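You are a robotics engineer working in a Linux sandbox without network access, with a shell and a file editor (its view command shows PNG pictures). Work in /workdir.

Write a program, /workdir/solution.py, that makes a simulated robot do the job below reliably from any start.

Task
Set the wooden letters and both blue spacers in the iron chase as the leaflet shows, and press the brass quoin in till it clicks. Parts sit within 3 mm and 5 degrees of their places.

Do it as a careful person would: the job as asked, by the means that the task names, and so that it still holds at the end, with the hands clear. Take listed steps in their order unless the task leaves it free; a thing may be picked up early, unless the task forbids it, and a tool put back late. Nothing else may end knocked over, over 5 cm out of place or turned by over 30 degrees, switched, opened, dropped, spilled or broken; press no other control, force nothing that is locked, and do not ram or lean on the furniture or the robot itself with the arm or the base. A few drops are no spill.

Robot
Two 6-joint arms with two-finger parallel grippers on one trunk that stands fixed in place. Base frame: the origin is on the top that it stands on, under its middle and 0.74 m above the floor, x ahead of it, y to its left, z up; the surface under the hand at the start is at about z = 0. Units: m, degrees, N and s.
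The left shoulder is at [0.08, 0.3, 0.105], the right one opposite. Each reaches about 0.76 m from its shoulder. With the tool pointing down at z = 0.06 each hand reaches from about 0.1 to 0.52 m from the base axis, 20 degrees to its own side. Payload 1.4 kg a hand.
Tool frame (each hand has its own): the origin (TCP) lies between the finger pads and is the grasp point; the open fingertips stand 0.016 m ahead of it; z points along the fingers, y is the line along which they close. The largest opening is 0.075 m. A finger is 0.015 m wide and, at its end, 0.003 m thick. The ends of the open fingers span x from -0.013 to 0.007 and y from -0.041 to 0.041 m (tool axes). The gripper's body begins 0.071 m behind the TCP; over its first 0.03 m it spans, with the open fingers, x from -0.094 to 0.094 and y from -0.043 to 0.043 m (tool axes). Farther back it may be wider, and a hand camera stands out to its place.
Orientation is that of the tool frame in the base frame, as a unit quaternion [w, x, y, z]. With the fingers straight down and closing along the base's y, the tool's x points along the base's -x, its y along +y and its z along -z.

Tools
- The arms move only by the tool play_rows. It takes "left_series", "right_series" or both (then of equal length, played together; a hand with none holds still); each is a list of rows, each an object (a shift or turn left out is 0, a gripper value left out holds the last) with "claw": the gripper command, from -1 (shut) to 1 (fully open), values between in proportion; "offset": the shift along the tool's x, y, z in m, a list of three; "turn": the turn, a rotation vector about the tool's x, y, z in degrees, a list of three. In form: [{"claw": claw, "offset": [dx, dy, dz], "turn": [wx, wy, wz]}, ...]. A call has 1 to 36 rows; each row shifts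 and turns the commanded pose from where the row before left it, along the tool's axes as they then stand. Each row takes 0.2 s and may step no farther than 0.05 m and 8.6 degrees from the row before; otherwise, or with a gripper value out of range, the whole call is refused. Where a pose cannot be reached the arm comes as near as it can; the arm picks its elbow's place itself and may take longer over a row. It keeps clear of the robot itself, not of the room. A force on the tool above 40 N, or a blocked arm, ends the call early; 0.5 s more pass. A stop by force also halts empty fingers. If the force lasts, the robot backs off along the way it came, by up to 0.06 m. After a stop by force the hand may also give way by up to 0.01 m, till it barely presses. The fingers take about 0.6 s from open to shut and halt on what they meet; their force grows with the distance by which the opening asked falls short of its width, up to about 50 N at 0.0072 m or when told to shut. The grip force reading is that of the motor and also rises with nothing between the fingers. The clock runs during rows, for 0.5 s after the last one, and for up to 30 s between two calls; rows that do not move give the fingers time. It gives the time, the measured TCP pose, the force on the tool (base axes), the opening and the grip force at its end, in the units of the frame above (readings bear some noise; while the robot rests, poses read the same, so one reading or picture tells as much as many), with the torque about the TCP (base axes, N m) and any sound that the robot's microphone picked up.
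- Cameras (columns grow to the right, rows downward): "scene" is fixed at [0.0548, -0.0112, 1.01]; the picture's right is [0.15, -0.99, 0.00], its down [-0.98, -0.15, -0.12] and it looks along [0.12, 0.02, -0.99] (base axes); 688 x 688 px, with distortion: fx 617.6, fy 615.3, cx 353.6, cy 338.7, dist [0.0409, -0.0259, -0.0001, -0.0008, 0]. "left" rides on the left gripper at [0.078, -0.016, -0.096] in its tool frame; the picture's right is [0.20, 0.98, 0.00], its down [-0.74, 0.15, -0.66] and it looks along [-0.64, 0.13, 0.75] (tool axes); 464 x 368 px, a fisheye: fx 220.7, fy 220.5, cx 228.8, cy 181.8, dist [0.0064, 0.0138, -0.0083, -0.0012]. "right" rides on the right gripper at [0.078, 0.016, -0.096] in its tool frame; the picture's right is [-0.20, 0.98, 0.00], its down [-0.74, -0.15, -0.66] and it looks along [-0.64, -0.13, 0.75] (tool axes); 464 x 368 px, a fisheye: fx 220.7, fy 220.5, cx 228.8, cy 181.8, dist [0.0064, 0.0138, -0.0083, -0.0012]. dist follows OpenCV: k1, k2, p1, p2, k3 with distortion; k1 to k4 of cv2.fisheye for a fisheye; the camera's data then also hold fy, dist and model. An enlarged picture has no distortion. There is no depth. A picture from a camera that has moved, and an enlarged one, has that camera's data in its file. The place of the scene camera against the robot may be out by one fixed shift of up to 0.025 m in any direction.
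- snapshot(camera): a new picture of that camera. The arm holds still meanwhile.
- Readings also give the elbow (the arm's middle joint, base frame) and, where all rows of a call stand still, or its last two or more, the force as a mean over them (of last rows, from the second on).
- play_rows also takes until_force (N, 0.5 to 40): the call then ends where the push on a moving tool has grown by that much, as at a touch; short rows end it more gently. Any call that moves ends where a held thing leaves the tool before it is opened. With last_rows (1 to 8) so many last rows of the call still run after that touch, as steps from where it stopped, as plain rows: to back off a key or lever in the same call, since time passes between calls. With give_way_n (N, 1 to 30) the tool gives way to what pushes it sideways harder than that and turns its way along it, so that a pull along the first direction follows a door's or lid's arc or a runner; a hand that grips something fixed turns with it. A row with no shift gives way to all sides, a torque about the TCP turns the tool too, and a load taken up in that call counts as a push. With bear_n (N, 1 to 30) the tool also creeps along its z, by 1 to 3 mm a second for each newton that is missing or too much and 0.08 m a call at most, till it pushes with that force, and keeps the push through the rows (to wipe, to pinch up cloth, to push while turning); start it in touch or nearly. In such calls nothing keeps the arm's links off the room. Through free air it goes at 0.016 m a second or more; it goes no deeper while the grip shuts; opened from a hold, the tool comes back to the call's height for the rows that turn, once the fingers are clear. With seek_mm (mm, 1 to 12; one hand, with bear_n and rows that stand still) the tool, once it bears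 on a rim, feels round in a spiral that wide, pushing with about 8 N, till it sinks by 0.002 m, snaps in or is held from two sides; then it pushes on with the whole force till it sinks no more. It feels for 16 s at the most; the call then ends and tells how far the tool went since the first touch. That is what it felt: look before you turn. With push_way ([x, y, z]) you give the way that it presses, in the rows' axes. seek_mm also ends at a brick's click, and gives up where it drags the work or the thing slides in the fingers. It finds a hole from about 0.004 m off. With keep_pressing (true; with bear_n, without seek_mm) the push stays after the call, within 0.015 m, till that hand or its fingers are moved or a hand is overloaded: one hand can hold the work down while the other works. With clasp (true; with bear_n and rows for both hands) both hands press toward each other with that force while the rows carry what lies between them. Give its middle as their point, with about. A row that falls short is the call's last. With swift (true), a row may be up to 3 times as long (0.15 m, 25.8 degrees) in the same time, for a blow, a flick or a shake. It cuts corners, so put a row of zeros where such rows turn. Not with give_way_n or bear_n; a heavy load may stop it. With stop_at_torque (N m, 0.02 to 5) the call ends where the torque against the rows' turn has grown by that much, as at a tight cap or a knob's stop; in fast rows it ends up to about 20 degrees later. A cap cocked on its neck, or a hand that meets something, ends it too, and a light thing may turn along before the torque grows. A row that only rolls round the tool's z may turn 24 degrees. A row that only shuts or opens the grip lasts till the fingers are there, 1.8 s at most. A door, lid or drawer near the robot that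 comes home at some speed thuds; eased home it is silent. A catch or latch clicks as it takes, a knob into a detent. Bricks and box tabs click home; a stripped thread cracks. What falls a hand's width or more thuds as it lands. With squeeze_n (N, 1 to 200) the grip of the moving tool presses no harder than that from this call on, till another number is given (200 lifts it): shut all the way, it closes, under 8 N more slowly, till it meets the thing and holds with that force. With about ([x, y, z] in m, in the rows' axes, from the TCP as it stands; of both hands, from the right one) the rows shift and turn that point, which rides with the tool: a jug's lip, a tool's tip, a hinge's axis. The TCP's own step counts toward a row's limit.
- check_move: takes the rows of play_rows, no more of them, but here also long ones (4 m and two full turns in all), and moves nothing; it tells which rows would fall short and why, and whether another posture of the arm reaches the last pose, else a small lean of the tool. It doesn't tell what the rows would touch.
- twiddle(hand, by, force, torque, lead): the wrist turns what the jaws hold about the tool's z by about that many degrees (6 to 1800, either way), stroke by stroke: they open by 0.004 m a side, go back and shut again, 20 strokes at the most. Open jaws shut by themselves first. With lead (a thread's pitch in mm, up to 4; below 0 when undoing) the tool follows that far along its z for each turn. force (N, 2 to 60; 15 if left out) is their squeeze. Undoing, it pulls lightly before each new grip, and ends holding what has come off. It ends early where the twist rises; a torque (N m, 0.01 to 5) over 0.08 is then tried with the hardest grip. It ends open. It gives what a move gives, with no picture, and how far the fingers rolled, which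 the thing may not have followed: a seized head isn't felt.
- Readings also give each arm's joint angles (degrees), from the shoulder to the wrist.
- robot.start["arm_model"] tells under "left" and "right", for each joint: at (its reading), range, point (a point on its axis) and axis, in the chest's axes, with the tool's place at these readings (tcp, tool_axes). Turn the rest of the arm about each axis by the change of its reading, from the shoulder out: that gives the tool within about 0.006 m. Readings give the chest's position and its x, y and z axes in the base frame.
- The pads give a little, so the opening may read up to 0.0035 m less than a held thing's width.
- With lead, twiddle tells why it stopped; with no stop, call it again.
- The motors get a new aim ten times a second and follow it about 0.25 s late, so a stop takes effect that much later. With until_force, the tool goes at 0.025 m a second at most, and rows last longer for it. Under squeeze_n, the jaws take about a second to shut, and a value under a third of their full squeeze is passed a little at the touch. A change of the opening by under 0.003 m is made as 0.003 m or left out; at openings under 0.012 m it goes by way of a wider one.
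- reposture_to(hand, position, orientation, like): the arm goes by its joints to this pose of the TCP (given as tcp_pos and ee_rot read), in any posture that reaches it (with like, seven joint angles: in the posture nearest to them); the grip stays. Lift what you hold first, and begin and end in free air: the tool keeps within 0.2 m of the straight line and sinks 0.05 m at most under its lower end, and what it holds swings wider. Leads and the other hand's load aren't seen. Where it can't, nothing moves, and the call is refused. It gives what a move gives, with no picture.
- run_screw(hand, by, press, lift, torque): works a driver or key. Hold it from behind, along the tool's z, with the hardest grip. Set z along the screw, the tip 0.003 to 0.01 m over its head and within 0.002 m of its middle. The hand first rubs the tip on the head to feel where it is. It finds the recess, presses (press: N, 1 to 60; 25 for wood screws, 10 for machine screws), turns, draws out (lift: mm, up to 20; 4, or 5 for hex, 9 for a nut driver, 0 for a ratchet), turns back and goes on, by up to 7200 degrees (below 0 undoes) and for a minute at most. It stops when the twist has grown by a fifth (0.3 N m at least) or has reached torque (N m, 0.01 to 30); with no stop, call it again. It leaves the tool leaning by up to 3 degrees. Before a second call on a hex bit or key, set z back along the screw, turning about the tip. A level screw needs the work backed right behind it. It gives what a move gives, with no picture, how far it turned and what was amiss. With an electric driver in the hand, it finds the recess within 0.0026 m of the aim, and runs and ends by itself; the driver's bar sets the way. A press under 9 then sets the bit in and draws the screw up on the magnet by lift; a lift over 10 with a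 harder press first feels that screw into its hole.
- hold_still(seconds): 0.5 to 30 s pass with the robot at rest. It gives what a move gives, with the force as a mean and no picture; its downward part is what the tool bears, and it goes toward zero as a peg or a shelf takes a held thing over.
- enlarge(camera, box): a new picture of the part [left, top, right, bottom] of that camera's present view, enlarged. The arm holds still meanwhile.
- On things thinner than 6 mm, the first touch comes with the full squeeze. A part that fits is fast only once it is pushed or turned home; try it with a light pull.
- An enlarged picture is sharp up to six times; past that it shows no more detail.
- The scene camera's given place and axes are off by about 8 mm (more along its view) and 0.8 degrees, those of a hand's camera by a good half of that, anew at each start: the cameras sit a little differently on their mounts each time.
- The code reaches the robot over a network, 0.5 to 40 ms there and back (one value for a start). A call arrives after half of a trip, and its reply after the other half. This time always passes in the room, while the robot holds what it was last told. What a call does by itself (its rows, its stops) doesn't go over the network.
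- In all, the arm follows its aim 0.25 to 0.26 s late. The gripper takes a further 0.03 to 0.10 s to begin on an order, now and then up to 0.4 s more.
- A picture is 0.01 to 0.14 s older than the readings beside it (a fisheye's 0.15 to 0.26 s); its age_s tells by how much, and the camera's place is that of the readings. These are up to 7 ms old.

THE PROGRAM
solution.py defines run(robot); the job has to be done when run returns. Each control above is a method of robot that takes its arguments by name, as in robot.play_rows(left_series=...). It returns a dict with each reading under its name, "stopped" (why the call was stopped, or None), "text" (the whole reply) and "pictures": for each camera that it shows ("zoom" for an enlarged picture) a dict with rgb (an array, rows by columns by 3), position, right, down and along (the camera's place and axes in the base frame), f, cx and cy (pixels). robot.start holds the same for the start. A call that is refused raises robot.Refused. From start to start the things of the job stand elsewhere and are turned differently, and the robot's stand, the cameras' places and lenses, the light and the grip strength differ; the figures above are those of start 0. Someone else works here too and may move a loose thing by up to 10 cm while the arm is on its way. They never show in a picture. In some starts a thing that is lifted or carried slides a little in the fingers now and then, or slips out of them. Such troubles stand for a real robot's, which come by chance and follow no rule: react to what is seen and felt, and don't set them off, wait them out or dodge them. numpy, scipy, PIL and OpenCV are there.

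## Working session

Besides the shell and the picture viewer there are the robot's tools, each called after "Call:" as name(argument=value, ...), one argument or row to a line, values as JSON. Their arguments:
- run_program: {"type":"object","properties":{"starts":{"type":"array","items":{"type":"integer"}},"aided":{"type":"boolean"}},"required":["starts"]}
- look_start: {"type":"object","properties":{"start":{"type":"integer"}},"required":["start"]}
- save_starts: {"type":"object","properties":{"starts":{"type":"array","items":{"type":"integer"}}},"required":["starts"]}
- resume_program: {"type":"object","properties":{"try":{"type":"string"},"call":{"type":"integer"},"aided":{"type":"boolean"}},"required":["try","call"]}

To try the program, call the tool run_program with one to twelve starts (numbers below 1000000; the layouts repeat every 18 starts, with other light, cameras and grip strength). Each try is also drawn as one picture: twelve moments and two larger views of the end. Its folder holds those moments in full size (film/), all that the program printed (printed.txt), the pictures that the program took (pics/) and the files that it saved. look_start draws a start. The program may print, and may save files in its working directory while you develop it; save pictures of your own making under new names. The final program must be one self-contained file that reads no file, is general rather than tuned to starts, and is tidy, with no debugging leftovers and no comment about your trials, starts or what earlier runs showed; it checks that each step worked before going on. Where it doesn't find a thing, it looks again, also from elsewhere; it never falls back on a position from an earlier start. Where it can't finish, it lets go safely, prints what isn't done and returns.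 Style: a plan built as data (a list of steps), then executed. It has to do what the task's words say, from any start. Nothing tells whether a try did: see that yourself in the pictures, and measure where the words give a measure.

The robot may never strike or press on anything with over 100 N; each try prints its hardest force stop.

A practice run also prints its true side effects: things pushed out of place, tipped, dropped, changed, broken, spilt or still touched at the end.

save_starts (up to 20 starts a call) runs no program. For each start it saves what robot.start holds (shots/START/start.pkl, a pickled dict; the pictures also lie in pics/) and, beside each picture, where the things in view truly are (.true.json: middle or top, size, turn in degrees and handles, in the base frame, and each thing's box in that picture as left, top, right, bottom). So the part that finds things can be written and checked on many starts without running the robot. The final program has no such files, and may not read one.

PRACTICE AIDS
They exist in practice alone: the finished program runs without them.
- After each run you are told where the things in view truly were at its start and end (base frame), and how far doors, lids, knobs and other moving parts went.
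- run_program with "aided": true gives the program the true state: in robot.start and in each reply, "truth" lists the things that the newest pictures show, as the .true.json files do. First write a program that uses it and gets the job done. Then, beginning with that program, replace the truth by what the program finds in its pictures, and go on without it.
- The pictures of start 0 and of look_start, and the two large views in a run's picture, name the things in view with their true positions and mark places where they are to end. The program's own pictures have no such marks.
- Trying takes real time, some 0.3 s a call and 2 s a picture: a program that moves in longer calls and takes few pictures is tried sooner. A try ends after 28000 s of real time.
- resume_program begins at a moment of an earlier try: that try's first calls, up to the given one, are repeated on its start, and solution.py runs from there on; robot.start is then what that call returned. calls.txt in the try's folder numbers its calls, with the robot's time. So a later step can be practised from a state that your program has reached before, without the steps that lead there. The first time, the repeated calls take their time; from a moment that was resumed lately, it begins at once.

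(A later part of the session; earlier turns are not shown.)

```bash
cd /workdir && cp solution.py /tmp/final_v8.py && rm -rf /tmp/src_v8 && cp -r src /tmp/src_v8 && sed -n 1,330p solution.py
```

```text
"""Sets FRAGILE in the iron chase, as the leaflet shows, and locks it with the quoin."""
from contextlib import suppress
from dataclasses import dataclass, replace
from functools import cache, partial
from itertools import product

import cv2
import numpy as np
from scipy.spatial.transform import Rotation

MM = 0.001
DEG = np.pi / 180
UP = np.array([0.0, 0.0, 1.0])
YAWS = np.arange(0, 360, 30) * DEG
CIRCLE = np.c_[np.cos(YAWS), np.sin(YAWS)]


# ------------------------------------------------------------------ poses

def pose(position=(0, 0, 0), turn=(0, 0, 0)):
    """A 4 x 4 pose from a position and a rotation vector or matrix."""
    turn = np.asarray(turn, float)
    T = np.eye(4)
    T[:3, :3] = turn if turn.ndim == 2 else cv2.Rodrigues(turn)[0]
    T[:3, 3] = position
    return T


def flat(x, y, yaw, z=0.0):
    return pose((x, y, z), (0, 0, yaw))


def nudge(v):
    """The pose of six numbers: a shift, then a rotation vector."""
    return pose(v[:3], v[3:6])


def inv(T):
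    return pose(-T[:3, :3].T @ T[:3, 3], T[:3, :3].T)


def apply(T, points):
    return np.asarray(points, float) @ T[:3, :3].T + T[:3, 3]


def rotvec(R):
    return Rotation.from_matrix(R[:3, :3]).as_rotvec()


def gap(A, B):
    """Shift and turn from pose A to pose B, along the axes they are given in."""
    return np.r_[B[:3, 3] - A[:3, 3], rotvec(B[:3, :3] @ A[:3, :3].T)]


def yaw_of(T):
    return np.arctan2(T[1, 0] - T[0, 1], T[0, 0] + T[1, 1])


def raised(T, height):
    return pose((0, 0, height)) @ T


def spread(*sigmas):
    return np.diag(np.square(np.hstack(sigmas)))


norm = np.linalg.norm


# ------------------------------------------------------------------ what the things look like

LIGHT, RED, WARM = range(3)                  # the colour cues that edges are sought in
LENGTH, BODY, RELIEF = 36 * MM, 20 * MM, 2.8 * MM
CHASE_HALF = np.array([120.9, 30.3]) * MM    # outside, half length and half width
WELL_HALF = np.array([108.9, 18.3]) * MM     # inside
FLOOR, RIM = 6 * MM, 15.4 * MM               # heights over the table
TIP = 16 * MM                                # fingertips ahead of the TCP

ROW = ["spacer", "E", "L", "I", "G", "A", "R", "F", "spacer", "quoin"]     # as the leaflet shows it

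# Outlines of the mirrored letters in mm, x and y in turn; a second list is a hole.
GLYPHS = {
    "E": [[-8.3, 15.4, -8.3, 10.5, 4.4, 10.5, 4.4, 2.7, -7.4, 2.7, -7.4, -2.3, 4.4, -2.3,
           4.4, -10.5, -9.1, -10.5, -9.1, -15.4, 9.1, -15.4, 9.1, 15.4]],
    "L": [[8.1, 15.4, 3.5, 15.4, 3.5, -10.5, -8.1, -10.5, -8.1, -15.4, 8.1, -15.4]],
    "I": [[-3.4, 15.4, -3.4, -15.4, 3.4, -15.4, 3.4, 15.4]],
    "G": [[-2.3, 15.4, -5.0, 14.8, -8.2, 13.0, -10.1, 10.7, -11.3, 7.8, -6.9, 6.1, -4.7, 9.2,
           -2.2, 10.4, 1.0, 10.5, 3.9, 9.1, 5.9, 6.3, 6.7, 3.5, 6.9, -1.9, 6.1, -5.7, 4.4, -8.6,
           2.0, -10.2, -1.6, -10.6, -4.3, -10.0, -7.2, -8.1, -7.2, -3.8, -1.5, -3.8, -1.5, 0.7,
           -11.9, 0.7, -11.9, -10.2, -10.1, -12.1, -6.3, -14.3, -2.8, -15.3, 1.3, -15.4,
           3.8, -14.9, 7.4, -12.9, 9.8, -9.8, 10.9, -7.3, 11.7, -3.4, 11.9, 0.3, 11.3, 6.1,
           9.1, 10.9, 7.0, 13.1, 4.4, 14.6, 1.0, 15.4]],
    "A": [[-3.1, 15.4, -12.8, -15.4, -7.5, -15.4, -5.1, -7.6, 5.1, -7.6, 7.5, -15.4,
           12.8, -15.4, 3.1, 15.4], [0.0, 10.2, 3.7, -2.6, -3.7, -2.6]],
    "R": [[-5.7, 14.5, -8.7, 11.8, -9.7, 9.1, -10.0, 6.2, -9.6, 3.1, -7.4, -0.9, -4.8, -2.6,
           -11.0, -15.4, -5.5, -15.4, -0.1, -3.7, 5.9, -3.7, 5.9, -15.4, 10.7, -15.4, 10.7, 15.4,
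           -2.8, 15.4], [-4.2, 9.1, -1.4, 10.5, 5.8, 10.5, 5.8, 1.3, -1.5, 1.3, -3.4, 2.0,
                         -4.7, 3.7, -5.0, 6.5]],
    "F": [[-7.4, 15.4, -7.4, 10.5, 3.1, 10.5, 3.1, 0.9, -7.1, 0.9, -7.1, -4.1, 3.1, -4.1,
           3.1, -15.4, 7.4, -15.4, 7.4, 15.4]],
}
WIDTHS = {"spacer": 22.0 * MM, "quoin": 20.0 * MM, "E": 21.7 * MM, "L": 19.7 * MM, "I": 11.8 * MM,
          "G": 27.2 * MM, "A": 29.4 * MM, "R": 25.2 * MM, "F": 18.3 * MM}
PLACES = [sum(WIDTHS[k] for k in ROW[:i]) + WIDTHS[kind] / 2 - WELL_HALF[0] for i, kind in enumerate(ROW)]


class Edges:
    """Points on edges. Each row: place, step along the edge, the normals of its two faces,
    the way out of the shape, a cue and that cue's contrast (inside less outside)."""

    def __init__(self, rows):
        self.rows = np.asarray(rows, float).reshape(-1, 17)
        self.at, self.step, self.face_a, self.face_b, self.out = np.split(self.rows[:, :15], 5, 1)
        self.cue, self.contrast = self.rows[:, 15].astype(int), self.rows[:, 16]
        self.painted = (self.face_a == self.face_b).all(1)

    def __len__(self):
        return len(self.rows)

    def __getitem__(self, which):
        return Edges(self.rows[which])

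    def moved(self, T):
        rows = self.rows.copy()
        rows[:, :15] = (rows[:, :15].reshape(-1, 3) @ T[:3, :3].T).reshape(-1, 15)
        rows[:, :3] += T[:3, 3]
        return Edges(rows)


def joined(edge_sets):
    return Edges(np.vstack([np.empty((0, 17))] + [e.rows for e in edge_sets]))


def line_edges(a, b, face_a, face_b, out, look, pitch):
    count = max(1, round(norm(b - a) / pitch))
    step = (b - a) / count
    return Edges([np.r_[a + (i + 0.5) * step, step, face_a, face_b, out, look] for i in range(count)])


def solid_moved(solid, T, grown=0.0):
    """A convex solid is a list of planes: outward normal, then distance."""
    normals = solid[:, :3] @ T[:3, :3].T
    return np.c_[normals, solid[:, 3] + normals @ T[:3, 3] + grown]


def distance(points, solids):
    return min(((points @ solid[:, :3].T - solid[:, 3]).max(1).min() for solid in solids), default=1.0)


@dataclass
class Shape:
    edges: Edges
    solids: list

    def moved(self, T, grown=0.0):
        return Shape(self.edges.moved(T), [solid_moved(solid, T, grown) for solid in self.solids])

    def __add__(self, other):
        return Shape(joined([self.edges, other.edges]), self.solids + other.solids)


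NOTHING = Shape(joined([]), [])


def frustum(foot, head, look=(LIGHT, -0.5), pitch=2 * MM):
    """The body between two level rectangles, each given as (x from, x to, y from, y to, z)."""
    corners = np.array([[[r[i], r[2 + j], r[4]] for i, j in np.ndindex(2, 2)] for r in (foot, head)])
    corners = corners.reshape(2, 2, 2, 3)
    planes, sets = np.zeros((3, 2, 4)), []
    for axis, side in np.ndindex(3, 2):
        a, b, c, d = corners.take(side, axis).reshape(4, 3)
        normal = np.cross(d - a, c - b)
        normal *= np.sign(normal @ (a - corners.mean((0, 1, 2)))) / norm(normal)
        planes[axis, side] = *normal, normal @ a
    for (i, j), (side_i, side_j) in product([(0, 1), (0, 2), (1, 2)], np.ndindex(2, 2)):
        face_a, face_b = planes[i, side_i, :3], planes[j, side_j, :3]
        sets.append(line_edges(*corners.take(side_j, j).take(side_i, i), face_a, face_b,
                               face_a + face_b, look, pitch))
    return Shape(joined(sets), [planes.reshape(6, 4)])


def box(low, high, *how):
    span = low[0], high[0], low[1], high[1]
    return frustum((*span, low[2]), (*span, high[2]), *how)


def column(x, y, radius, height):
    """An upright cylinder, as a solid."""
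    return np.vstack([np.c_[CIRCLE, np.zeros(len(CIRCLE)), CIRCLE @ (x, y) + radius], (*UP, height)])


def paint(outline, z, look, pitch=1.5 * MM):
    """A level outline that runs anticlockwise round the paint."""
    corners = np.c_[outline, np.full(len(outline), z)]
    return Shape(joined(line_edges(a, b, UP, UP, np.cross(b - a, UP) / norm(b - a), look, pitch)
                        for a, b in zip(corners, np.roll(corners, -1, 0))), [])


def rectangle(half_x, half_y):
    return np.array([[-1, -1], [1, -1], [1, 1], [-1, 1]]) * [half_x, half_y]


def part_shape(kind):
    """A part's frame stands in the middle of its foot; y points to the top of the letter."""
    half = np.array([WIDTHS[kind], LENGTH]) / 2 - 0.2 * MM     # the edges are rounded
    look = {"spacer": (WARM, -0.5), "quoin": (WARM, 0.4)}.get(kind, (WARM, 0.2))
    shape = box((*-half, 0), (*half, BODY), look)
    if kind == "quoin":
        shape += paint(rectangle(0.8 * MM, 16 * MM), BODY, (LIGHT, -0.4))
    for outline in GLYPHS.get(kind, []):
        shape += paint(np.reshape(outline, (-1, 2)) * MM, BODY + RELIEF, (RED, 0.3))
    return shape


def chase_shape():
    """The chase's frame stands in its middle; x runs from the first spacer to the quoin.
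    The edges of its foot are left out, as they are lost in its shadow."""
    (a, b), (c, d), iron = CHASE_HALF, WELL_HALF, (LIGHT, -0.4)
    half = box((a - 5 * MM, -12 * MM, 0), (a + 22 * MM, 12 * MM, 5.2 * MM), iron)
    half += paint(CIRCLE * 4.4 * MM + [a + 12 * MM, 0], 8.2 * MM, (LIGHT, 0.4))     # the head of its bolt
    half.solids += box((-a, d, 0), (a, b, RIM)).solids + box((c, -b, 0), (a, b, RIM)).solids
    shape = (half + half.moved(flat(0, 0, np.pi))
             + Shape(box((-a, -b, 0), (a, b, RIM), iron, 3 * MM).edges, box((-a, -b, 0), (a, b, FLOOR)).solids)
             + paint(rectangle(a, b), RIM, (WARM, -0.12), 6 * MM)
             + paint(rectangle(c + 1.2 * MM, d + 1.2 * MM), RIM, (LIGHT, -0.15), 4 * MM))
    return Shape(shape.edges[shape.edges.at[:, 2] > 5 * MM], shape.solids)


# Cuts through one finger of the shut gripper, in the tool frame: x from, x to, y from, y to, z.
FINGER_CUTS = np.array([[-4.7, 7.0, -0.3, 2.8, 16.0], [-29.9, 6.9, 1.0, 7.5, -10.6],
                        [-47.1, 7.4, 2.0, 16.1, -32.0], [-70.0, 8.0, 2.0, 32.0, -71.0]]) * MM


def finger_shape(side):
    cuts = FINGER_CUTS * [1, 1, side, side, 1]
    shape = sum((frustum(a, b, pitch=1.3 * MM) for a, b in zip(cuts, cuts[1:])), NOTHING)
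    edges = shape.edges
    lengthwise = (edges.step[:, 2] != 0) & (edges.at[:, 2] > cuts[2, 4])
    return Shape(edges[lengthwise | (edges.at[:, 2] > TIP - 0.1 * MM)], shape.solids)


SHAPES = {kind: part_shape(kind) for kind in WIDTHS} | {"chase": chase_shape()}
FINGERS = {side: finger_shape(side) for side in (1, -1)}
ONE_WAY = set(GLYPHS) - {"I"}                # these don't look the same after half a turn
HOUSING = box((-0.094, -0.06, -0.17), (0.012, 0.06, -0.066))


def gripper_shape(opening):
    """The fingers, and the housing as a thing that hides others."""
    return sum((finger.moved(pose((0, side * opening / 2, 0))) for side, finger in FINGERS.items()),
               Shape(NOTHING.edges, HOUSING.solids))


def finger_points():
    cuts = [[np.interp(-z, -FINGER_CUTS[:, 4], column) for column in FINGER_CUTS.T]
            for z in TIP - np.r_[0:40:3, 55, 70] * MM]
    return np.array([(x, y, z) for x0, x1, y0, y1, z in cuts for y in (y0, y1)
                     for x in np.linspace(x0, x1, 2 + int((x1 - x0) / (4 * MM)))])


FINGER_POINTS = finger_points()
BODY_CUTS = [(-0.094, -0.05, 0.05, -0.048), (-0.094, 0.01, 0.05, -0.071),   # x from, x to, half width, z
             (0.01, 0.094, 0.03, -0.092), (0.01, 0.103, 0.035, -0.108), (-0.115, 0.112, 0.04, -0.125),
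             (-0.115, 0.04, 0.04, -0.17), (-0.05, 0.05, 0.05, -0.27)]
BODY_POINTS = np.array([(x, y, z) for x0, x1, half, z in BODY_CUTS
                        for x in np.linspace(x0, x1, 7) for y in np.linspace(-half, half, 7)])


def gripper_points(opening):
    """Points all over the gripper, to check what it would touch."""
    finger = FINGER_POINTS + (0, opening / 2, 0)
    return np.vstack([finger, finger * (1, -1, 1), BODY_POINTS])


@dataclass(eq=False)
class Part:
    kind: str
    pose: np.ndarray
    match: float = 1.0      # how well its edges and its paint fitted the pictures it was last seen in
    paint: float = 0.0

    @property
    def shape(self):
        return SHAPES[self.kind].moved(self.pose)

    @property
    def size(self):
        return np.array([WIDTHS[self.kind], LENGTH, BODY])

    @property
    def centre(self):
        return apply(self.pose, (0, 0, BODY / 2))

    @property
    def corners(self):
        top = BODY + RELIEF * (self.kind in GLYPHS)
        return apply(self.pose, [(*xy, z) for xy in rectangle(*self.size[:2] / 2) for z in (0, top)])

    @property
    def upright(self):
        return self.pose[2, 2] > 0.99

    def turned(self, turn):
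        """The part turned about its centre by a rotation vector along its own axes."""
        centre = pose((0, 0, BODY / 2))
        return Part(self.kind, self.pose @ centre @ pose(turn=turn) @ inv(centre))

    def squared(self, axis):
        """The part turned by as little as sets two of its faces square to the axis."""
        nearest = max(self.pose[:3, :3].T, key=lambda own: abs(own @ axis))
        turn = Rotation.align_vectors([axis * np.sign(nearest @ axis)], [nearest])[0].as_rotvec()
        return self.turned(turn @ self.pose[:3, :3])

    def set_on(self, x, y, z=0.0):
        """The part with its centre over a place and its lowest corner at that height."""
        shift = np.r_[(x, y) - self.centre[:2], z - self.corners[:, 2].min()]
        return Part(self.kind, pose(shift) @ self.pose)


@cache
def rests(kind):
    """The ways a part can lie: upright, on a side, on an end, on the other side and end, and face down."""
    turns = np.array([(0, 0, 0), (0, 90, 0), (90, 0, 0), (0, -90, 0), (-90, 0, 0), (180, 0, 0)]) * DEG
    return [Part(kind, np.eye(4)).turned(turn).set_on(0, 0) for turn in turns]

# ------------------------------------------------------------------ fitting shapes to pictures

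BLEED = 0.6     # a colour spreads into a darker neighbour by so many pixels for each e-fold of brightness
```

Call:
run_program(
  starts=[1024,1025,1026,1027,1028,1029],
)

```text
start 1024: the program ran to its end; ended at 699 s after 475 calls; force stops 0; side effects: none; picture: runs/052_start1024/film.png
truly, at the start (base frame, m): blue spacer middle [0.253, 0.225, 0.01], turned -74.0 degrees; letter e block middle [0.21, 0.091, 0.012], turned 145.0 degrees; letter l block middle [0.268, -0.232, 0.012], turned -151.0 degrees; letter i block middle [0.193, -0.056, 0.012], turned 99.0 degrees; letter g block middle [0.356, 0.157, 0.012], turned 24.0 degrees; letter a block middle [0.333, -0.226, 0.012], turned -55.0 degrees; letter r block middle [0.189, -0.153, 0.012], turned 102.0 degrees; letter f block middle [0.328, 0.292, 0.012], turned -142.0 degrees; blue spacer middle [0.372, 0.062, 0.01], turned 171.0 degrees; spring quoin middle [0.291, -0.154, 0.01], turned 55.0 degrees; paper fence middle [0.427, 0.36, 0.008], turned -90.0 degrees; thumb nut middle [0.342, 0.355, 0.008], turned -90.0 degrees; bearing block middle [0.348, 0.42, 0.018], turned -88.0 degrees; bearing cap middle [0.442, 0.42, 0.008], turned -93.0 degrees; thumb nut middle [0.257, 0.355, 0.008], turned -90.0 degrees; bearing block middle [0.256, 0.42, 0.018], turned -92.0 degrees
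truly, at the end (base frame, m): blue spacer middle [0.277, 0.128, 0.016], turned -90.0 degrees; letter e block middle [0.277, 0.106, 0.018], turned -90.0 degrees; letter l block middle [0.277, 0.086, 0.018], turned -90.0 degrees; letter i block middle [0.277, 0.07, 0.018], turned 90.0 degrees; letter g block middle [0.277, 0.05, 0.018], turned -90.0 degrees; letter a block middle [0.277, 0.022, 0.018], turned -90.0 degrees; letter r block middle [0.277, -0.005, 0.018], turned -90.0 degrees; letter f block middle [0.277, -0.026, 0.018], turned -90.0 degrees; blue spacer middle [0.277, -0.046, 0.016], turned 90.0 degrees; spring quoin middle [0.277, -0.069, 0.016], turned 90.0 degrees
set the spacer in place 1: the spacer is not where it was
Done.

start 1025: the program ran to its end; ended at 732 s after 540 calls; force stops 0; side effects: none; picture: runs/052_start1025/film.png
truly, at the start (base frame, m): blue spacer middle [0.358, 0.192, 0.01], turned 98.0 degrees; letter e block middle [0.454, 0.137, 0.012], turned 13.0 degrees; letter l block middle [0.123, -0.051, 0.012], turned -9.0 degrees; letter i block middle [0.319, 0.24, 0.012], turned -43.0 degrees; letter g block middle [0.209, -0.027, 0.012], turned 163.0 degrees; letter a block middle [0.326, -0.188, 0.012], turned 145.0 degrees; letter r block middle [0.287, -0.284, 0.012], turned 25.0 degrees; letter f block middle [0.278, 0.286, 0.012], turned 90.0 degrees; blue spacer middle [0.2, -0.174, 0.01], turned -169.0 degrees; spring quoin middle [0.412, -0.045, 0.01], turned 10.0 degrees; paper fence middle [0.427, 0.36, 0.008], turned -90.0 degrees; thumb nut middle [0.342, 0.355, 0.008], turned -90.0 degrees; bearing block middle [0.348, 0.42, 0.018], turned -88.0 degrees; bearing cap middle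 [0.442, 0.42, 0.008], turned -93.0 degrees; thumb nut middle [0.257, 0.355, 0.008], turned -90.0 degrees; bearing block middle [0.256, 0.42, 0.018], turned -92.0 degrees
truly, at the end (base frame, m): blue spacer middle [0.277, 0.128, 0.016], turned 90.0 degrees; letter e block middle [0.277, 0.106, 0.018], turned -90.0 degrees; letter l block middle [0.277, 0.086, 0.018], turned -90.0 degrees; letter i block middle [0.277, 0.07, 0.018], turned -90.0 degrees; letter g block middle [0.277, 0.05, 0.018], turned -90.0 degrees; letter a block middle [0.277, 0.022, 0.018], turned -90.0 degrees; letter r block middle [0.277, -0.005, 0.018], turned -90.0 degrees; letter f block middle [0.277, -0.026, 0.018], turned -90.0 degrees; blue spacer middle [0.277, -0.046, 0.016], turned -90.0 degrees; spring quoin middle [0.277, -0.069, 0.016], turned 90.0 degrees; bearing block middle [0.256, 0.48, 0.018], turned -92.0 degrees; bearing block middle [0.256, 0.42, 0.018], turned -92.0 degrees; bearing block middle [0.348, 0.48, 0.018], turned -88.0 degrees; bearing block middle [0.348, 0.42, 0.018], turned -88.0 degrees; thumb nut middle [0.257, 0.355, 0.008], turned -90.0 degrees; thumb nut middle [0.342, 0.355, 0.008], turned -90.0 degrees
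Done.

start 1026: the program ran to its end; ended at 662 s after 506 calls; force stops 0; side effects: none; picture: runs/052_start1026/film.png
truly, at the start (base frame, m): blue spacer middle [0.284, 0.251, 0.01], turned 19.0 degrees; letter e block middle [0.191, 0.077, 0.012], turned 171.0 degrees; letter l block middle [0.418, -0.203, 0.012], turned -24.0 degrees; letter i block middle [0.352, 0.095, 0.012], turned 142.0 degrees; letter g block middle [0.395, 0.251, 0.012], turned -27.0 degrees; letter a block middle [0.395, -0.008, 0.012], turned 11.0 degrees; letter r block middle [0.081, -0.152, 0.012], turned 77.0 degrees; letter f block middle [0.137, 0.092, 0.012], turned -81.0 degrees; blue spacer middle [0.39, -0.265, 0.01], turned 73.0 degrees; spring quoin middle [0.379, -0.104, 0.01], turned -112.0 degrees; paper fence middle [0.427, 0.36, 0.008], turned -90.0 degrees; thumb nut middle [0.342, 0.355, 0.008], turned -90.0 degrees; bearing block middle [0.348, 0.42, 0.018], turned -88.0 degrees; bearing cap middle [0.442, 0.42, 0.008], turned -93.0 degrees; thumb nut middle [0.257, 0.355, 0.008], turned -90.0 degrees; bearing block middle [0.256, 0.42, 0.018], turned -92.0 degrees
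truly, at the end (base frame, m): blue spacer middle [0.277, 0.128, 0.016], turned -90.0 degrees; letter e block middle [0.277, 0.106, 0.018], turned -90.0 degrees; letter l block middle [0.277, 0.086, 0.018], turned -90.0 degrees; letter i block middle [0.277, 0.07, 0.018], turned 90.0 degrees; letter g block middle [0.277, 0.05, 0.018], turned -90.0 degrees; letter a block middle [0.277, 0.022, 0.018], turned -90.0 degrees; letter r block middle [0.277, -0.005, 0.018], turned -90.0 degrees; letter f block middle [0.277, -0.026, 0.018], turned -90.0 degrees; blue spacer middle [0.277, -0.046, 0.016], turned 90.0 degrees; spring quoin middle [0.277, -0.069, 0.016], turned -90.0 degrees; bearing block middle [0.256, 0.48, 0.018], turned -92.0 degrees; bearing block middle [0.256, 0.42, 0.018], turned -92.0 degrees; bearing block middle [0.348, 0.48, 0.018], turned -88.0 degrees; bearing block middle [0.348, 0.42, 0.018], turned -88.0 degrees; thumb nut middle [0.257, 0.355, 0.008], turned -90.0 degrees; thumb nut middle [0.342, 0.355, 0.008], turned -90.0 degrees
Done.

start 1027: the program ran to its end; ended at 604 s after 455 calls; force stops 0; side effects: none; picture: runs/052_start1027/film.png
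truly, at the start (base frame, m): blue spacer middle [0.387, 0.202, 0.01], turned -156.0 degrees; letter e block middle [0.436, 0.051, 0.012], turned -17.0 degrees; letter l block middle [0.203, -0.013, 0.012], turned 153.0 degrees; letter i block middle [0.302, -0.359, 0.012], turned -42.0 degrees; letter g block middle [0.115, 0.138, 0.012], turned 7.0 degrees; letter a block middle [0.421, -0.087, 0.012], turned -41.0 degrees; letter r block middle [0.414, -0.155, 0.012], turned 147.0 degrees; letter f block middle [0.153, -0.121, 0.012], turned -39.0 degrees; blue spacer middle [0.396, -0.273, 0.01], turned 151.0 degrees; spring quoin middle [0.283, -0.26, 0.01], turned -129.0 degrees; bearing block middle [0.348, 0.32, 0.018], turned -88.0 degrees; paper fence middle [0.427, 0.26, 0.008], turned -90.0 degrees; bearing cap middle [0.442, 0.32, 0.008], turned -93.0 degrees; thumb nut middle [0.342, 0.255, 0.008], turned -90.0 degrees; bearing block middle [0.348, 0.38, 0.018], turned -88.0 degrees; bearing cap middle [0.442, 0.38, 0.008], turned -93.0 degrees
truly, at the end (base frame, m): blue spacer middle [0.277, -0.146, 0.016], turned 90.0 degrees; letter e block middle [0.277, 0.006, 0.018], turned -90.0 degrees; letter l block middle [0.277, -0.014, 0.018], turned -90.0 degrees; letter i block middle [0.277, -0.03, 0.018], turned 90.0 degrees; letter g block middle [0.277, -0.05, 0.018], turned -90.0 degrees; letter a block middle [0.277, -0.078, 0.018], turned -90.0 degrees; letter r block middle [0.277, -0.105, 0.018], turned -90.0 degrees; letter f block middle [0.277, -0.126, 0.018], turned -90.0 degrees; blue spacer middle [0.277, 0.028, 0.016], turned -90.0 degrees; spring quoin middle [0.277, -0.169, 0.016], turned -90.0 degrees; bearing block middle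 [0.256, 0.38, 0.018], turned -92.0 degrees; bearing block middle [0.348, 0.38, 0.018], turned -88.0 degrees; bearing block middle [0.256, 0.32, 0.018], turned -92.0 degrees; bearing block middle [0.348, 0.32, 0.018], turned -88.0 degrees; thumb nut middle [0.257, 0.255, 0.008], turned -90.0 degrees; bearing cap middle [0.442, 0.38, 0.008], turned -93.0 degrees
Done.

start 1028: the program ran to its end; ended at 653 s after 499 calls; force stops 0; side effects: none; picture: runs/052_start1028/film.png
truly, at the start (base frame, m): blue spacer middle [0.373, 0.196, 0.01], turned -157.0 degrees; letter e block middle [0.387, 0.138, 0.012], turned 46.0 degrees; letter l block middle [0.357, -0.338, 0.012], turned 175.0 degrees; letter i block middle [0.387, -0.158, 0.012], turned -57.0 degrees; letter g block middle [0.208, 0.218, 0.012], turned 66.0 degrees; letter a block middle [0.174, -0.021, 0.012], turned 54.0 degrees; letter r block middle [0.24, -0.28, 0.012], turned -79.0 degrees; letter f block middle [0.371, 0.046, 0.012], turned 168.0 degrees; blue spacer middle [0.364, -0.06, 0.01], turned 146.0 degrees; spring quoin middle [0.264, -0.206, 0.01], turned -73.0 degrees; paper fence middle [0.427, 0.31, 0.008], turned -90.0 degrees; thumb nut middle [0.342, 0.305, 0.008], turned -90.0 degrees; bearing block middle [0.348, 0.37, 0.018], turned -88.0 degrees; bearing cap middle [0.442, 0.37, 0.008], turned -93.0 degrees; bearing block middle [0.348, 0.43, 0.018], turned -88.0 degrees; thumb nut middle [0.257, 0.305, 0.008], turned -90.0 degrees
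truly, at the end (base frame, m): blue spacer middle [0.277, 0.078, 0.016], turned 90.0 degrees; letter e block middle [0.277, 0.056, 0.018], turned -90.0 degrees; letter l block middle [0.277, 0.036, 0.018], turned -90.0 degrees; letter i block middle [0.277, 0.02, 0.018], turned -90.0 degrees; letter g block middle [0.277, 0.0, 0.018], turned -90.0 degrees; letter a block middle [0.277, -0.028, 0.018], turned -90.0 degrees; letter r block middle [0.277, -0.055, 0.018], turned -90.0 degrees; letter f block middle [0.277, -0.077, 0.018], turned -90.0 degrees; blue spacer middle [0.277, -0.097, 0.016], turned -90.0 degrees; spring quoin middle [0.277, -0.119, 0.016], turned -91.0 degrees; bearing block middle [0.256, 0.43, 0.018], turned -92.0 degrees; bearing block middle [0.256, 0.37, 0.018], turned -92.0 degrees; bearing block middle [0.348, 0.43, 0.018], turned -88.0 degrees; bearing block middle [0.348, 0.37, 0.018], turned -88.0 degrees; thumb nut middle [0.257, 0.305, 0.008], turned -90.0 degrees; bearing cap middle [0.442, 0.43, 0.008], turned -93.0 degrees
set the spacer in place 9: the right arm stopped: stopped in row 8 (right hand): the held thing left the tool; the commanded pose is now the measured one
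Done.

start 1029: the program ran to its end; ended at 860 s after 620 calls; force stops 0; side effects: none; picture: runs/052_start1029/film.png
truly, at the start (base frame, m): blue spacer middle [0.374, -0.016, 0.01], turned -39.0 degrees; letter e block middle [0.335, -0.129, 0.012], turned 128.0 degrees; letter l block middle [0.189, 0.058, 0.012], turned -175.0 degrees; letter i block middle [0.295, -0.221, 0.012], turned 140.0 degrees; letter g block middle [0.423, 0.251, 0.012], turned 158.0 degrees; letter a block middle [0.391, 0.113, 0.012], turned 110.0 degrees; letter r block middle [0.202, -0.234, 0.012], turned 135.0 degrees; letter f block middle [0.332, 0.175, 0.012], turned -27.0 degrees; blue spacer middle [0.332, -0.295, 0.01], turned 170.0 degrees; spring quoin middle [0.206, -0.104, 0.01], turned 74.0 degrees; paper fence middle [0.427, 0.36, 0.008], turned -90.0 degrees; thumb nut middle [0.342, 0.355, 0.008], turned -90.0 degrees; bearing block middle [0.348, 0.42, 0.018], turned -88.0 degrees; bearing cap middle [0.442, 0.42, 0.008], turned -93.0 degrees; thumb nut middle [0.257, 0.355, 0.008], turned -90.0 degrees; bearing block middle [0.256, 0.42, 0.018], turned -92.0 degrees
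truly, at the end (base frame, m): blue spacer middle [0.277, 0.128, 0.016], turned -90.0 degrees; letter e block middle [0.277, 0.106, 0.018], turned -90.0 degrees; letter l block middle [0.277, 0.086, 0.018], turned -90.0 degrees; letter i block middle [0.277, 0.07, 0.018], turned -90.0 degrees; letter g block middle [0.277, 0.05, 0.018], turned -90.0 degrees; letter a block middle [0.277, 0.022, 0.018], turned -90.0 degrees; letter r block middle [0.277, -0.005, 0.018], turned -90.0 degrees; letter f block middle [0.277, -0.026, 0.018], turned -90.0 degrees; blue spacer middle [0.277, -0.046, 0.016], turned -90.0 degrees; spring quoin middle [0.277, -0.069, 0.016], turned 90.0 degrees; bearing block middle [0.256, 0.42, 0.018], turned -92.0 degrees; bearing block middle [0.348, 0.48, 0.018], turned -88.0 degrees; bearing block middle [0.348, 0.42, 0.018], turned -88.0 degrees; thumb nut middle [0.257, 0.355, 0.008], turned -90.0 degrees; thumb nut middle [0.342, 0.355, 0.008], turned -90.0 degrees; bearing cap middle [0.442, 0.48, 0.008], turned -93.0 degrees
set the E in place 2: the right arm stopped: stopped in row 9 (right hand): the held thing left the tool; the commanded pose is now the measured one
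set the quoin in place 10: the right arm stopped: stopped in row 9 (right hand): the held thing left the tool; the commanded pose is now the measured one
Done.
```

View /workdir/runs/052_start1029/film.png

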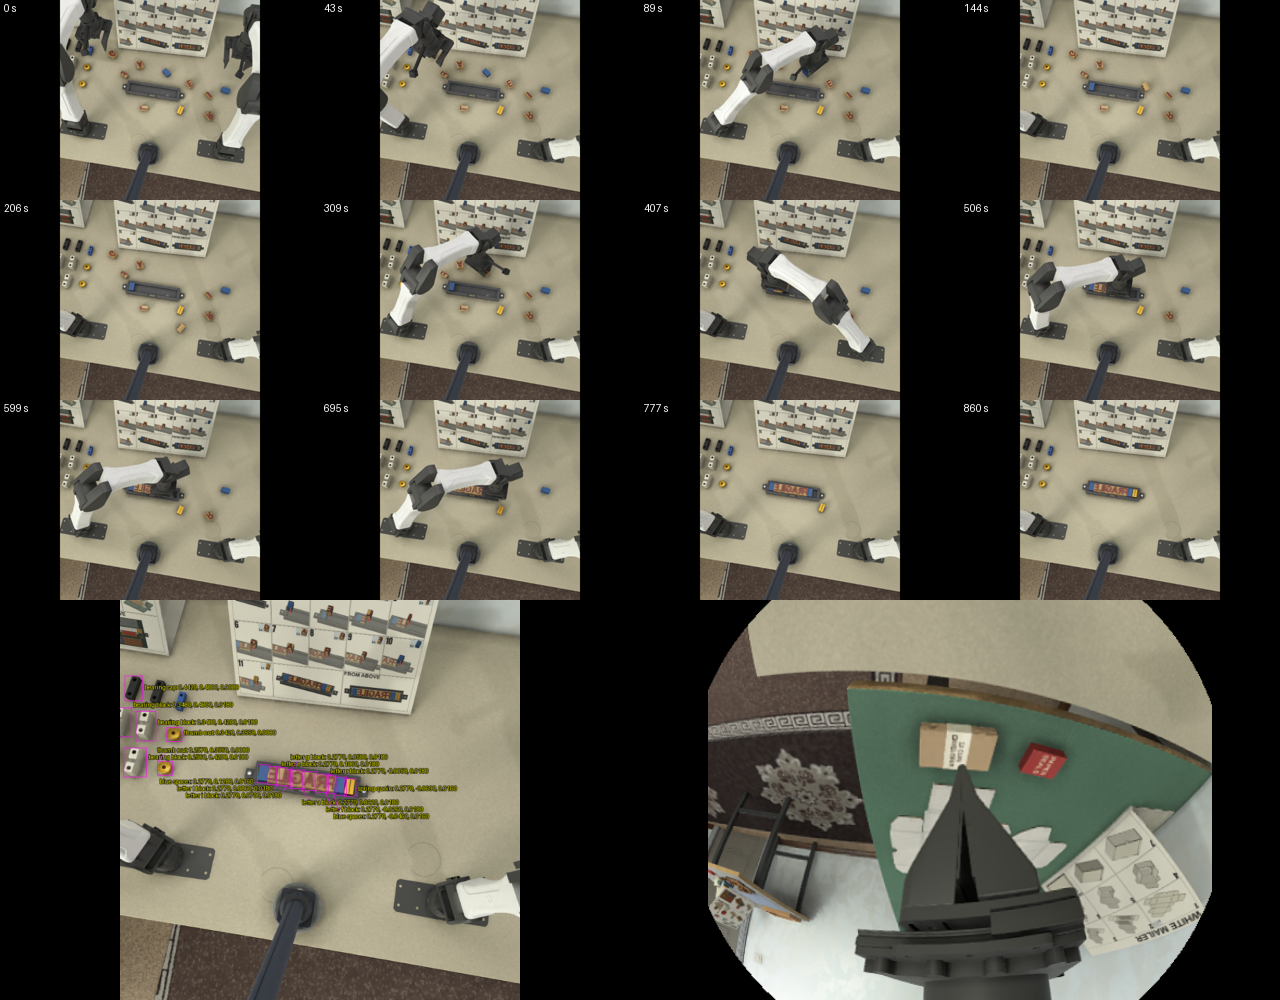

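Call:
run_program(
  starts=[1030,1031,1032,1033,1034,1035],
)

```text
start 1030: the program ran to its end; ended at 723 s after 558 calls; force stops 0; side effects: none; picture: runs/053_start1030/film.png
truly, at the start (base frame, m): blue spacer middle [0.309, -0.024, 0.01], turned 151.0 degrees; letter e block middle [0.454, 0.184, 0.012], turned 64.0 degrees; letter l block middle [0.13, 0.082, 0.012], turned -93.0 degrees; letter i block middle [0.123, -0.159, 0.012], turned 105.0 degrees; letter g block middle [0.296, 0.154, 0.012], turned -143.0 degrees; letter a block middle [0.201, -0.257, 0.012], turned 3.0 degrees; letter r block middle [0.306, -0.154, 0.012], turned -74.0 degrees; letter f block middle [0.104, 0.004, 0.012], turned -50.0 degrees; blue spacer middle [0.333, -0.233, 0.01], turned 62.0 degrees; spring quoin middle [0.377, -0.096, 0.01], turned -91.0 degrees; bearing cap middle [0.392, 0.32, 0.008], turned -93.0 degrees; paper fence middle [0.377, 0.26, 0.008], turned -90.0 degrees; bearing cap middle [0.392, 0.38, 0.008], turned -93.0 degrees; bearing block middle [0.298, 0.32, 0.018], turned -88.0 degrees; thumb nut middle [0.292, 0.255, 0.008], turned -90.0 degrees; bearing block middle [0.298, 0.38, 0.018], turned -88.0 degrees
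truly, at the end (base frame, m): blue spacer middle [0.227, 0.028, 0.016], turned 90.0 degrees; letter e block middle [0.227, 0.006, 0.018], turned -90.0 degrees; letter l block middle [0.227, -0.014, 0.018], turned -90.0 degrees; letter i block middle [0.227, -0.03, 0.018], turned -90.0 degrees; letter g block middle [0.227, -0.05, 0.018], turned -90.0 degrees; letter a block middle [0.227, -0.078, 0.018], turned -90.0 degrees; letter r block middle [0.227, -0.105, 0.018], turned -90.0 degrees; letter f block middle [0.227, -0.126, 0.018], turned -91.0 degrees; blue spacer middle [0.227, -0.146, 0.016], turned 89.0 degrees; spring quoin middle [0.227, -0.169, 0.016], turned -90.0 degrees; bearing block middle [0.206, 0.38, 0.018], turned -92.0 degrees; bearing block middle [0.298, 0.38, 0.018], turned -88.0 degrees; bearing block middle [0.206, 0.32, 0.018], turned -92.0 degrees; bearing block middle [0.298, 0.32, 0.018], turned -88.0 degrees; bearing cap middle [0.392, 0.38, 0.008], turned -93.0 degrees; thumb nut middle [0.207, 0.255, 0.008], turned -90.0 degrees
Done.

start 1031: the program ran to its end; ended at 930 s after 645 calls; force stops 0; side effects: none; picture: runs/053_start1031/film.png
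truly, at the start (base frame, m): blue spacer middle [0.135, 0.197, 0.01], turned 162.0 degrees; letter e block middle [0.302, 0.343, 0.012], turned 100.0 degrees; letter l block middle [0.326, -0.164, 0.012], turned 140.0 degrees; letter i block middle [0.348, 0.129, 0.012], turned -50.0 degrees; letter g block middle [0.182, 0.112, 0.012], turned -62.0 degrees; letter a block middle [0.187, 0.195, 0.012], turned 15.0 degrees; letter r block middle [0.159, 0.031, 0.012], turned 92.0 degrees; letter f block middle [0.403, 0.402, 0.012], turned -119.0 degrees; blue spacer middle [0.373, -0.017, 0.01], turned 17.0 degrees; spring quoin middle [0.295, -0.042, 0.01], turned 82.0 degrees; paper fence middle [0.427, 0.46, 0.008], turned -90.0 degrees; thumb nut middle [0.342, 0.455, 0.008], turned -90.0 degrees; leaflet middle [0.583, 0.167, 0.133], turned -84.0 degrees; thumb nut middle [0.257, 0.455, 0.008], turned -90.0 degrees; bearing block middle [0.348, 0.52, 0.018], turned -88.0 degrees; bearing cap middle [0.442, 0.52, 0.008], turned -93.0 degrees
truly, at the end (base frame, m): blue spacer middle [0.277, 0.053, 0.016], turned -90.0 degrees; letter e block middle [0.277, 0.206, 0.018], turned -90.0 degrees; letter l block middle [0.277, 0.186, 0.018], turned -90.0 degrees; letter i block middle [0.277, 0.17, 0.018], turned -90.0 degrees; letter g block middle [0.277, 0.15, 0.018], turned -90.0 degrees; letter a block middle [0.277, 0.122, 0.018], turned -90.0 degrees; letter r block middle [0.277, 0.095, 0.018], turned -90.0 degrees; letter f block middle [0.277, 0.074, 0.018], turned -90.0 degrees; blue spacer middle [0.277, 0.228, 0.016], turned -90.0 degrees; spring quoin middle [0.277, 0.031, 0.016], turned 90.0 degrees
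Done.

start 1032: the program ran to its end; ended at 683 s after 530 calls; force stops 0; side effects: none; picture: runs/053_start1032/film.png
truly, at the start (base frame, m): blue spacer middle [0.388, 0.019, 0.01], turned 19.0 degrees; letter e block middle [0.233, -0.163, 0.012], turned 48.0 degrees; letter l block middle [0.324, 0.196, 0.012], turned -38.0 degrees; letter i block middle [0.355, -0.108, 0.012], turned -151.0 degrees; letter g block middle [0.399, 0.111, 0.012], turned -71.0 degrees; letter a block middle [0.171, -0.015, 0.012], turned -23.0 degrees; letter r block middle [0.29, -0.207, 0.012], turned 70.0 degrees; letter f block middle [0.373, 0.281, 0.012], turned 19.0 degrees; blue spacer middle [0.44, -0.072, 0.01], turned 82.0 degrees; spring quoin middle [0.28, -0.27, 0.01], turned -164.0 degrees; paper fence middle [0.427, 0.36, 0.008], turned -90.0 degrees; thumb nut middle [0.342, 0.355, 0.008], turned -90.0 degrees; bearing block middle [0.348, 0.42, 0.018], turned -88.0 degrees; bearing cap middle [0.442, 0.42, 0.008], turned -93.0 degrees; thumb nut middle [0.257, 0.355, 0.008], turned -90.0 degrees; bearing block middle [0.256, 0.42, 0.018], turned -92.0 degrees
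truly, at the end (base frame, m): blue spacer middle [0.277, 0.128, 0.016], turned -90.0 degrees; letter e block middle [0.277, 0.106, 0.018], turned -90.0 degrees; letter l block middle [0.277, 0.086, 0.018], turned -90.0 degrees; letter i block middle [0.277, 0.07, 0.018], turned -90.0 degrees; letter g block middle [0.277, 0.05, 0.018], turned -90.0 degrees; letter a block middle [0.277, 0.022, 0.018], turned -90.0 degrees; letter r block middle [0.277, -0.005, 0.018], turned -90.0 degrees; letter f block middle [0.277, -0.026, 0.018], turned -90.0 degrees; blue spacer middle [0.277, -0.046, 0.016], turned 89.0 degrees; spring quoin middle [0.277, -0.069, 0.016], turned -91.0 degrees; bearing block middle [0.256, 0.42, 0.018], turned -92.0 degrees; bearing block middle [0.348, 0.42, 0.018], turned -88.0 degrees; thumb nut middle [0.257, 0.355, 0.008], turned -90.0 degrees; thumb nut middle [0.342, 0.355, 0.008], turned -90.0 degrees; bearing cap middle [0.442, 0.42, 0.008], turned -93.0 degrees; paper fence middle [0.427, 0.36, 0.008], turned -90.0 degrees
set the G in place 5: the G is not where it was
Done.

start 1033: the program ran to its end; ended at 696 s after 524 calls; force stops 0; side effects: none; picture: runs/053_start1033/film.png
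truly, at the start (base frame, m): blue spacer middle [0.302, 0.012, 0.01], turned -76.0 degrees; letter e block middle [0.276, 0.255, 0.012], turned -119.0 degrees; letter l block middle [0.273, -0.299, 0.012], turned -76.0 degrees; letter i block middle [0.335, 0.341, 0.012], turned 131.0 degrees; letter g block middle [0.396, 0.244, 0.012], turned 114.0 degrees; letter a block middle [0.343, -0.182, 0.012], turned 48.0 degrees; letter r block middle [0.353, 0.157, 0.012], turned -6.0 degrees; letter f block middle [0.389, 0.071, 0.012], turned 158.0 degrees; blue spacer middle [0.361, 0.017, 0.01], turned 116.0 degrees; spring quoin middle [0.288, -0.108, 0.01], turned -111.0 degrees; paper fence middle [0.377, 0.41, 0.008], turned -90.0 degrees; thumb nut middle [0.292, 0.405, 0.008], turned -90.0 degrees; bearing cap middle [0.392, 0.47, 0.008], turned -93.0 degrees; bearing block middle [0.298, 0.47, 0.018], turned -88.0 degrees; thumb nut middle [0.207, 0.405, 0.008], turned -90.0 degrees; bearing cap middle [0.392, 0.53, 0.008], turned -93.0 degrees
truly, at the end (base frame, m): blue spacer middle [0.227, 0.003, 0.016], turned -90.0 degrees; letter e block middle [0.227, 0.156, 0.018], turned -90.0 degrees; letter l block middle [0.227, 0.136, 0.018], turned -90.0 degrees; letter i block middle [0.227, 0.12, 0.018], turned 90.0 degrees; letter g block middle [0.227, 0.1, 0.018], turned -90.0 degrees; letter a block middle [0.227, 0.072, 0.018], turned -90.0 degrees; letter r block middle [0.227, 0.045, 0.018], turned -90.0 degrees; letter f block middle [0.227, 0.024, 0.018], turned -90.0 degrees; blue spacer middle [0.227, 0.178, 0.016], turned 90.0 degrees; spring quoin middle [0.227, -0.019, 0.016], turned -91.0 degrees; thumb nut middle [0.207, 0.405,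 0.008], turned -90.0 degrees; thumb nut middle [0.292, 0.405, 0.008], turned -90.0 degrees; paper fence middle [0.377, 0.41, 0.008], turned -90.0 degrees; leaflet middle [0.591, 0.68, 0.133], turned -90.0 degrees
set the L in place 3: the L is not where it was
Done.

start 1034: the program ran to its end; ended at 725 s after 566 calls; force stops 0; side effects: none; picture: runs/053_start1034/film.png
truly, at the start (base frame, m): blue spacer middle [0.088, 0.1, 0.01], turned 138.0 degrees; letter e block middle [0.458, 0.308, 0.012], turned 72.0 degrees; letter l block middle [0.381, -0.203, 0.012], turned 80.0 degrees; letter i block middle [0.193, -0.084, 0.012], turned 30.0 degrees; letter g block middle [0.341, 0.187, 0.012], turned -44.0 degrees; letter a block middle [0.194, 0.168, 0.012], turned 129.0 degrees; letter r block middle [0.198, -0.022, 0.012], turned 111.0 degrees; letter f block middle [0.263, 0.223, 0.012], turned 135.0 degrees; blue spacer middle [0.262, -0.197, 0.01], turned 6.0 degrees; spring quoin middle [0.377, -0.297, 0.01], turned -20.0 degrees; paper fence middle [0.427, 0.36, 0.008], turned -90.0 degrees; thumb nut middle [0.342, 0.355, 0.008], turned -90.0 degrees; bearing block middle [0.348, 0.42, 0.018], turned -88.0 degrees; bearing cap middle [0.442, 0.42, 0.008], turned -93.0 degrees; thumb nut middle [0.257, 0.355, 0.008], turned -90.0 degrees; bearing block middle [0.256, 0.42, 0.018], turned -92.0 degrees
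truly, at the end (base frame, m): blue spacer middle [0.277, 0.128, 0.016], turned 90.0 degrees; letter e block middle [0.277, 0.106, 0.018], turned -90.0 degrees; letter l block middle [0.277, 0.086, 0.018], turned -90.0 degrees; letter i block middle [0.277, 0.07, 0.018], turned -90.0 degrees; letter g block middle [0.277, 0.05, 0.018], turned -90.0 degrees; letter a block middle [0.277, 0.022, 0.018], turned -90.0 degrees; letter r block middle [0.277, -0.005, 0.018], turned -90.0 degrees; letter f block middle [0.277, -0.026, 0.018], turned -90.0 degrees; blue spacer middle [0.277, -0.046, 0.016], turned 90.0 degrees; spring quoin middle [0.277, -0.069, 0.016], turned 89.0 degrees; bearing block middle [0.256, 0.48, 0.018], turned -92.0 degrees; bearing block middle [0.256, 0.42, 0.018], turned -92.0 degrees; bearing block middle [0.348, 0.48, 0.018], turned -88.0 degrees; bearing block middle [0.348, 0.42, 0.018], turned -88.0 degrees; thumb nut middle [0.257, 0.355, 0.008], turned -90.0 degrees; thumb nut middle [0.342, 0.355, 0.008], turned -90.0 degrees
Done.

start 1035: the program ran to its end; ended at 723 s after 554 calls; force stops 0; side effects: none; picture: runs/053_start1035/film.png
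truly, at the start (base frame, m): blue spacer middle [0.407, -0.009, 0.01], turned -130.0 degrees; letter e block middle [0.129, -0.082, 0.012], turned -138.0 degrees; letter l block middle [0.177, 0.086, 0.012], turned 10.0 degrees; letter i block middle [0.091, 0.127, 0.012], turned 146.0 degrees; letter g block middle [0.336, 0.226, 0.012], turned -170.0 degrees; letter a block middle [0.359, 0.119, 0.012], turned 126.0 degrees; letter r block middle [0.229, -0.219, 0.012], turned 150.0 degrees; letter f block middle [0.2, 0.007, 0.012], turned -19.0 degrees; blue spacer middle [0.174, -0.155, 0.01], turned -173.0 degrees; spring quoin middle [0.26, -0.317, 0.01], turned -19.0 degrees; paper fence middle [0.427, 0.36, 0.008], turned -90.0 degrees; thumb nut middle [0.342, 0.355, 0.008], turned -90.0 degrees; bearing block middle [0.348, 0.42, 0.018], turned -88.0 degrees; bearing cap middle [0.442, 0.42, 0.008], turned -93.0 degrees; thumb nut middle [0.257, 0.355, 0.008], turned -90.0 degrees; bearing block middle [0.256, 0.42, 0.018], turned -92.0 degrees
truly, at the end (base frame, m): blue spacer middle [0.277, 0.128, 0.016], turned -90.0 degrees; letter e block middle [0.277, 0.106, 0.018], turned -90.0 degrees; letter l block middle [0.277, 0.085, 0.018], turned -90.0 degrees; letter i block middle [0.277, 0.07, 0.018], turned 90.0 degrees; letter g block middle [0.277, 0.05, 0.018], turned -90.0 degrees; letter a block middle [0.277, 0.022, 0.018], turned -90.0 degrees; letter r block middle [0.277, -0.005, 0.018], turned -90.0 degrees; letter f block middle [0.277, -0.026, 0.018], turned -90.0 degrees; blue spacer middle [0.277, -0.047, 0.016], turned 91.0 degrees; spring quoin middle [0.277, -0.069, 0.016], turned -89.0 degrees; bearing block middle [0.256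, 0.48, 0.018], turned -92.0 degrees; bearing block middle [0.256, 0.42, 0.018], turned -92.0 degrees; bearing block middle [0.348, 0.48, 0.018], turned -88.0 degrees; bearing block middle [0.348, 0.42, 0.018], turned -88.0 degrees; thumb nut middle [0.257, 0.355, 0.008], turned -90.0 degrees; thumb nut middle [0.342, 0.355, 0.008], turned -90.0 degrees
Done.
```

```bash
cd /workdir && cat dev/t70.py && ls runs/052_start1024 && ls runs/052_start1024/pics | head -20 && ls runs/052_start1024/pics | wc -l && head -30 runs/052_start1024/calls.txt | cut -c1-200
```

```text
exec(open('/workdir/dev/lib.py').read())
import json
D='runs/050_start1018/pics/'
def pic(n,D=D):
    f=glob.glob(f'{D}{n:03d}_*.png')[0]
    return dict(json.load(open(f[:-4]+'.json')),rgb=cv2.imread(f)[...,::-1])
if __name__=='__main__':
    for n in 548,550,552,554,833,835,837,839:
        p=pic(n);print(n,np.array(p['position'])*1000,np.array(p['along']),np.array(p['right']))
    ims=[]
    for n in 548,550,552,554,833,835,837,839:
        im=cv2.resize(pic(n)['rgb'][95:215,165:285],(330,330),interpolation=cv2.INTER_CUBIC);cv2.putText(im,str(n),(4,18),0,0.6,(255,255,0),2);ims.append(im)
    sheet(ims,4)
calls.txt
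film
film.png
pics
printed.txt
solution.py
000_left.json
000_left.png
000_right.json
000_right.png
000_scene.json
000_scene.png
001_zoom.json
001_zoom.png
002_zoom.json
002_zoom.png
012_scene.json
012_scene.png
013_zoom.json
013_zoom.png
014_scene.json
014_scene.png
015_zoom.json
015_zoom.png
016_zoom.json
016_zoom.png
358
1 0.1 s enlarge
2 0.2 s enlarge
3 1.1 s reposture_to
4 3.2 s play_rows
5 7.0 s play_rows
6 11.1 s play_rows
7 11.9 s reposture_to
8 14.1 s play_rows
9 17.8 s play_rows
10 17.9 s snapshot
11 18.8 s enlarge
12 18.9 s snapshot
13 19.1 s enlarge
14 19.7 s enlarge
15 20.2 s enlarge
16 20.7 s enlarge
17 20.8 s enlarge
18 21.3 s enlarge
19 21.9 s enlarge
20 22.5 s enlarge
21 23.0 s enlarge
22 23.6 s enlarge
23 24.0 s enlarge
24 24.5 s enlarge
25 24.6 s enlarge
26 25.0 s enlarge
27 25.3 s enlarge
28 25.7 s enlarge
29 26.8 s enlarge
30 26.9 s enlarge
```

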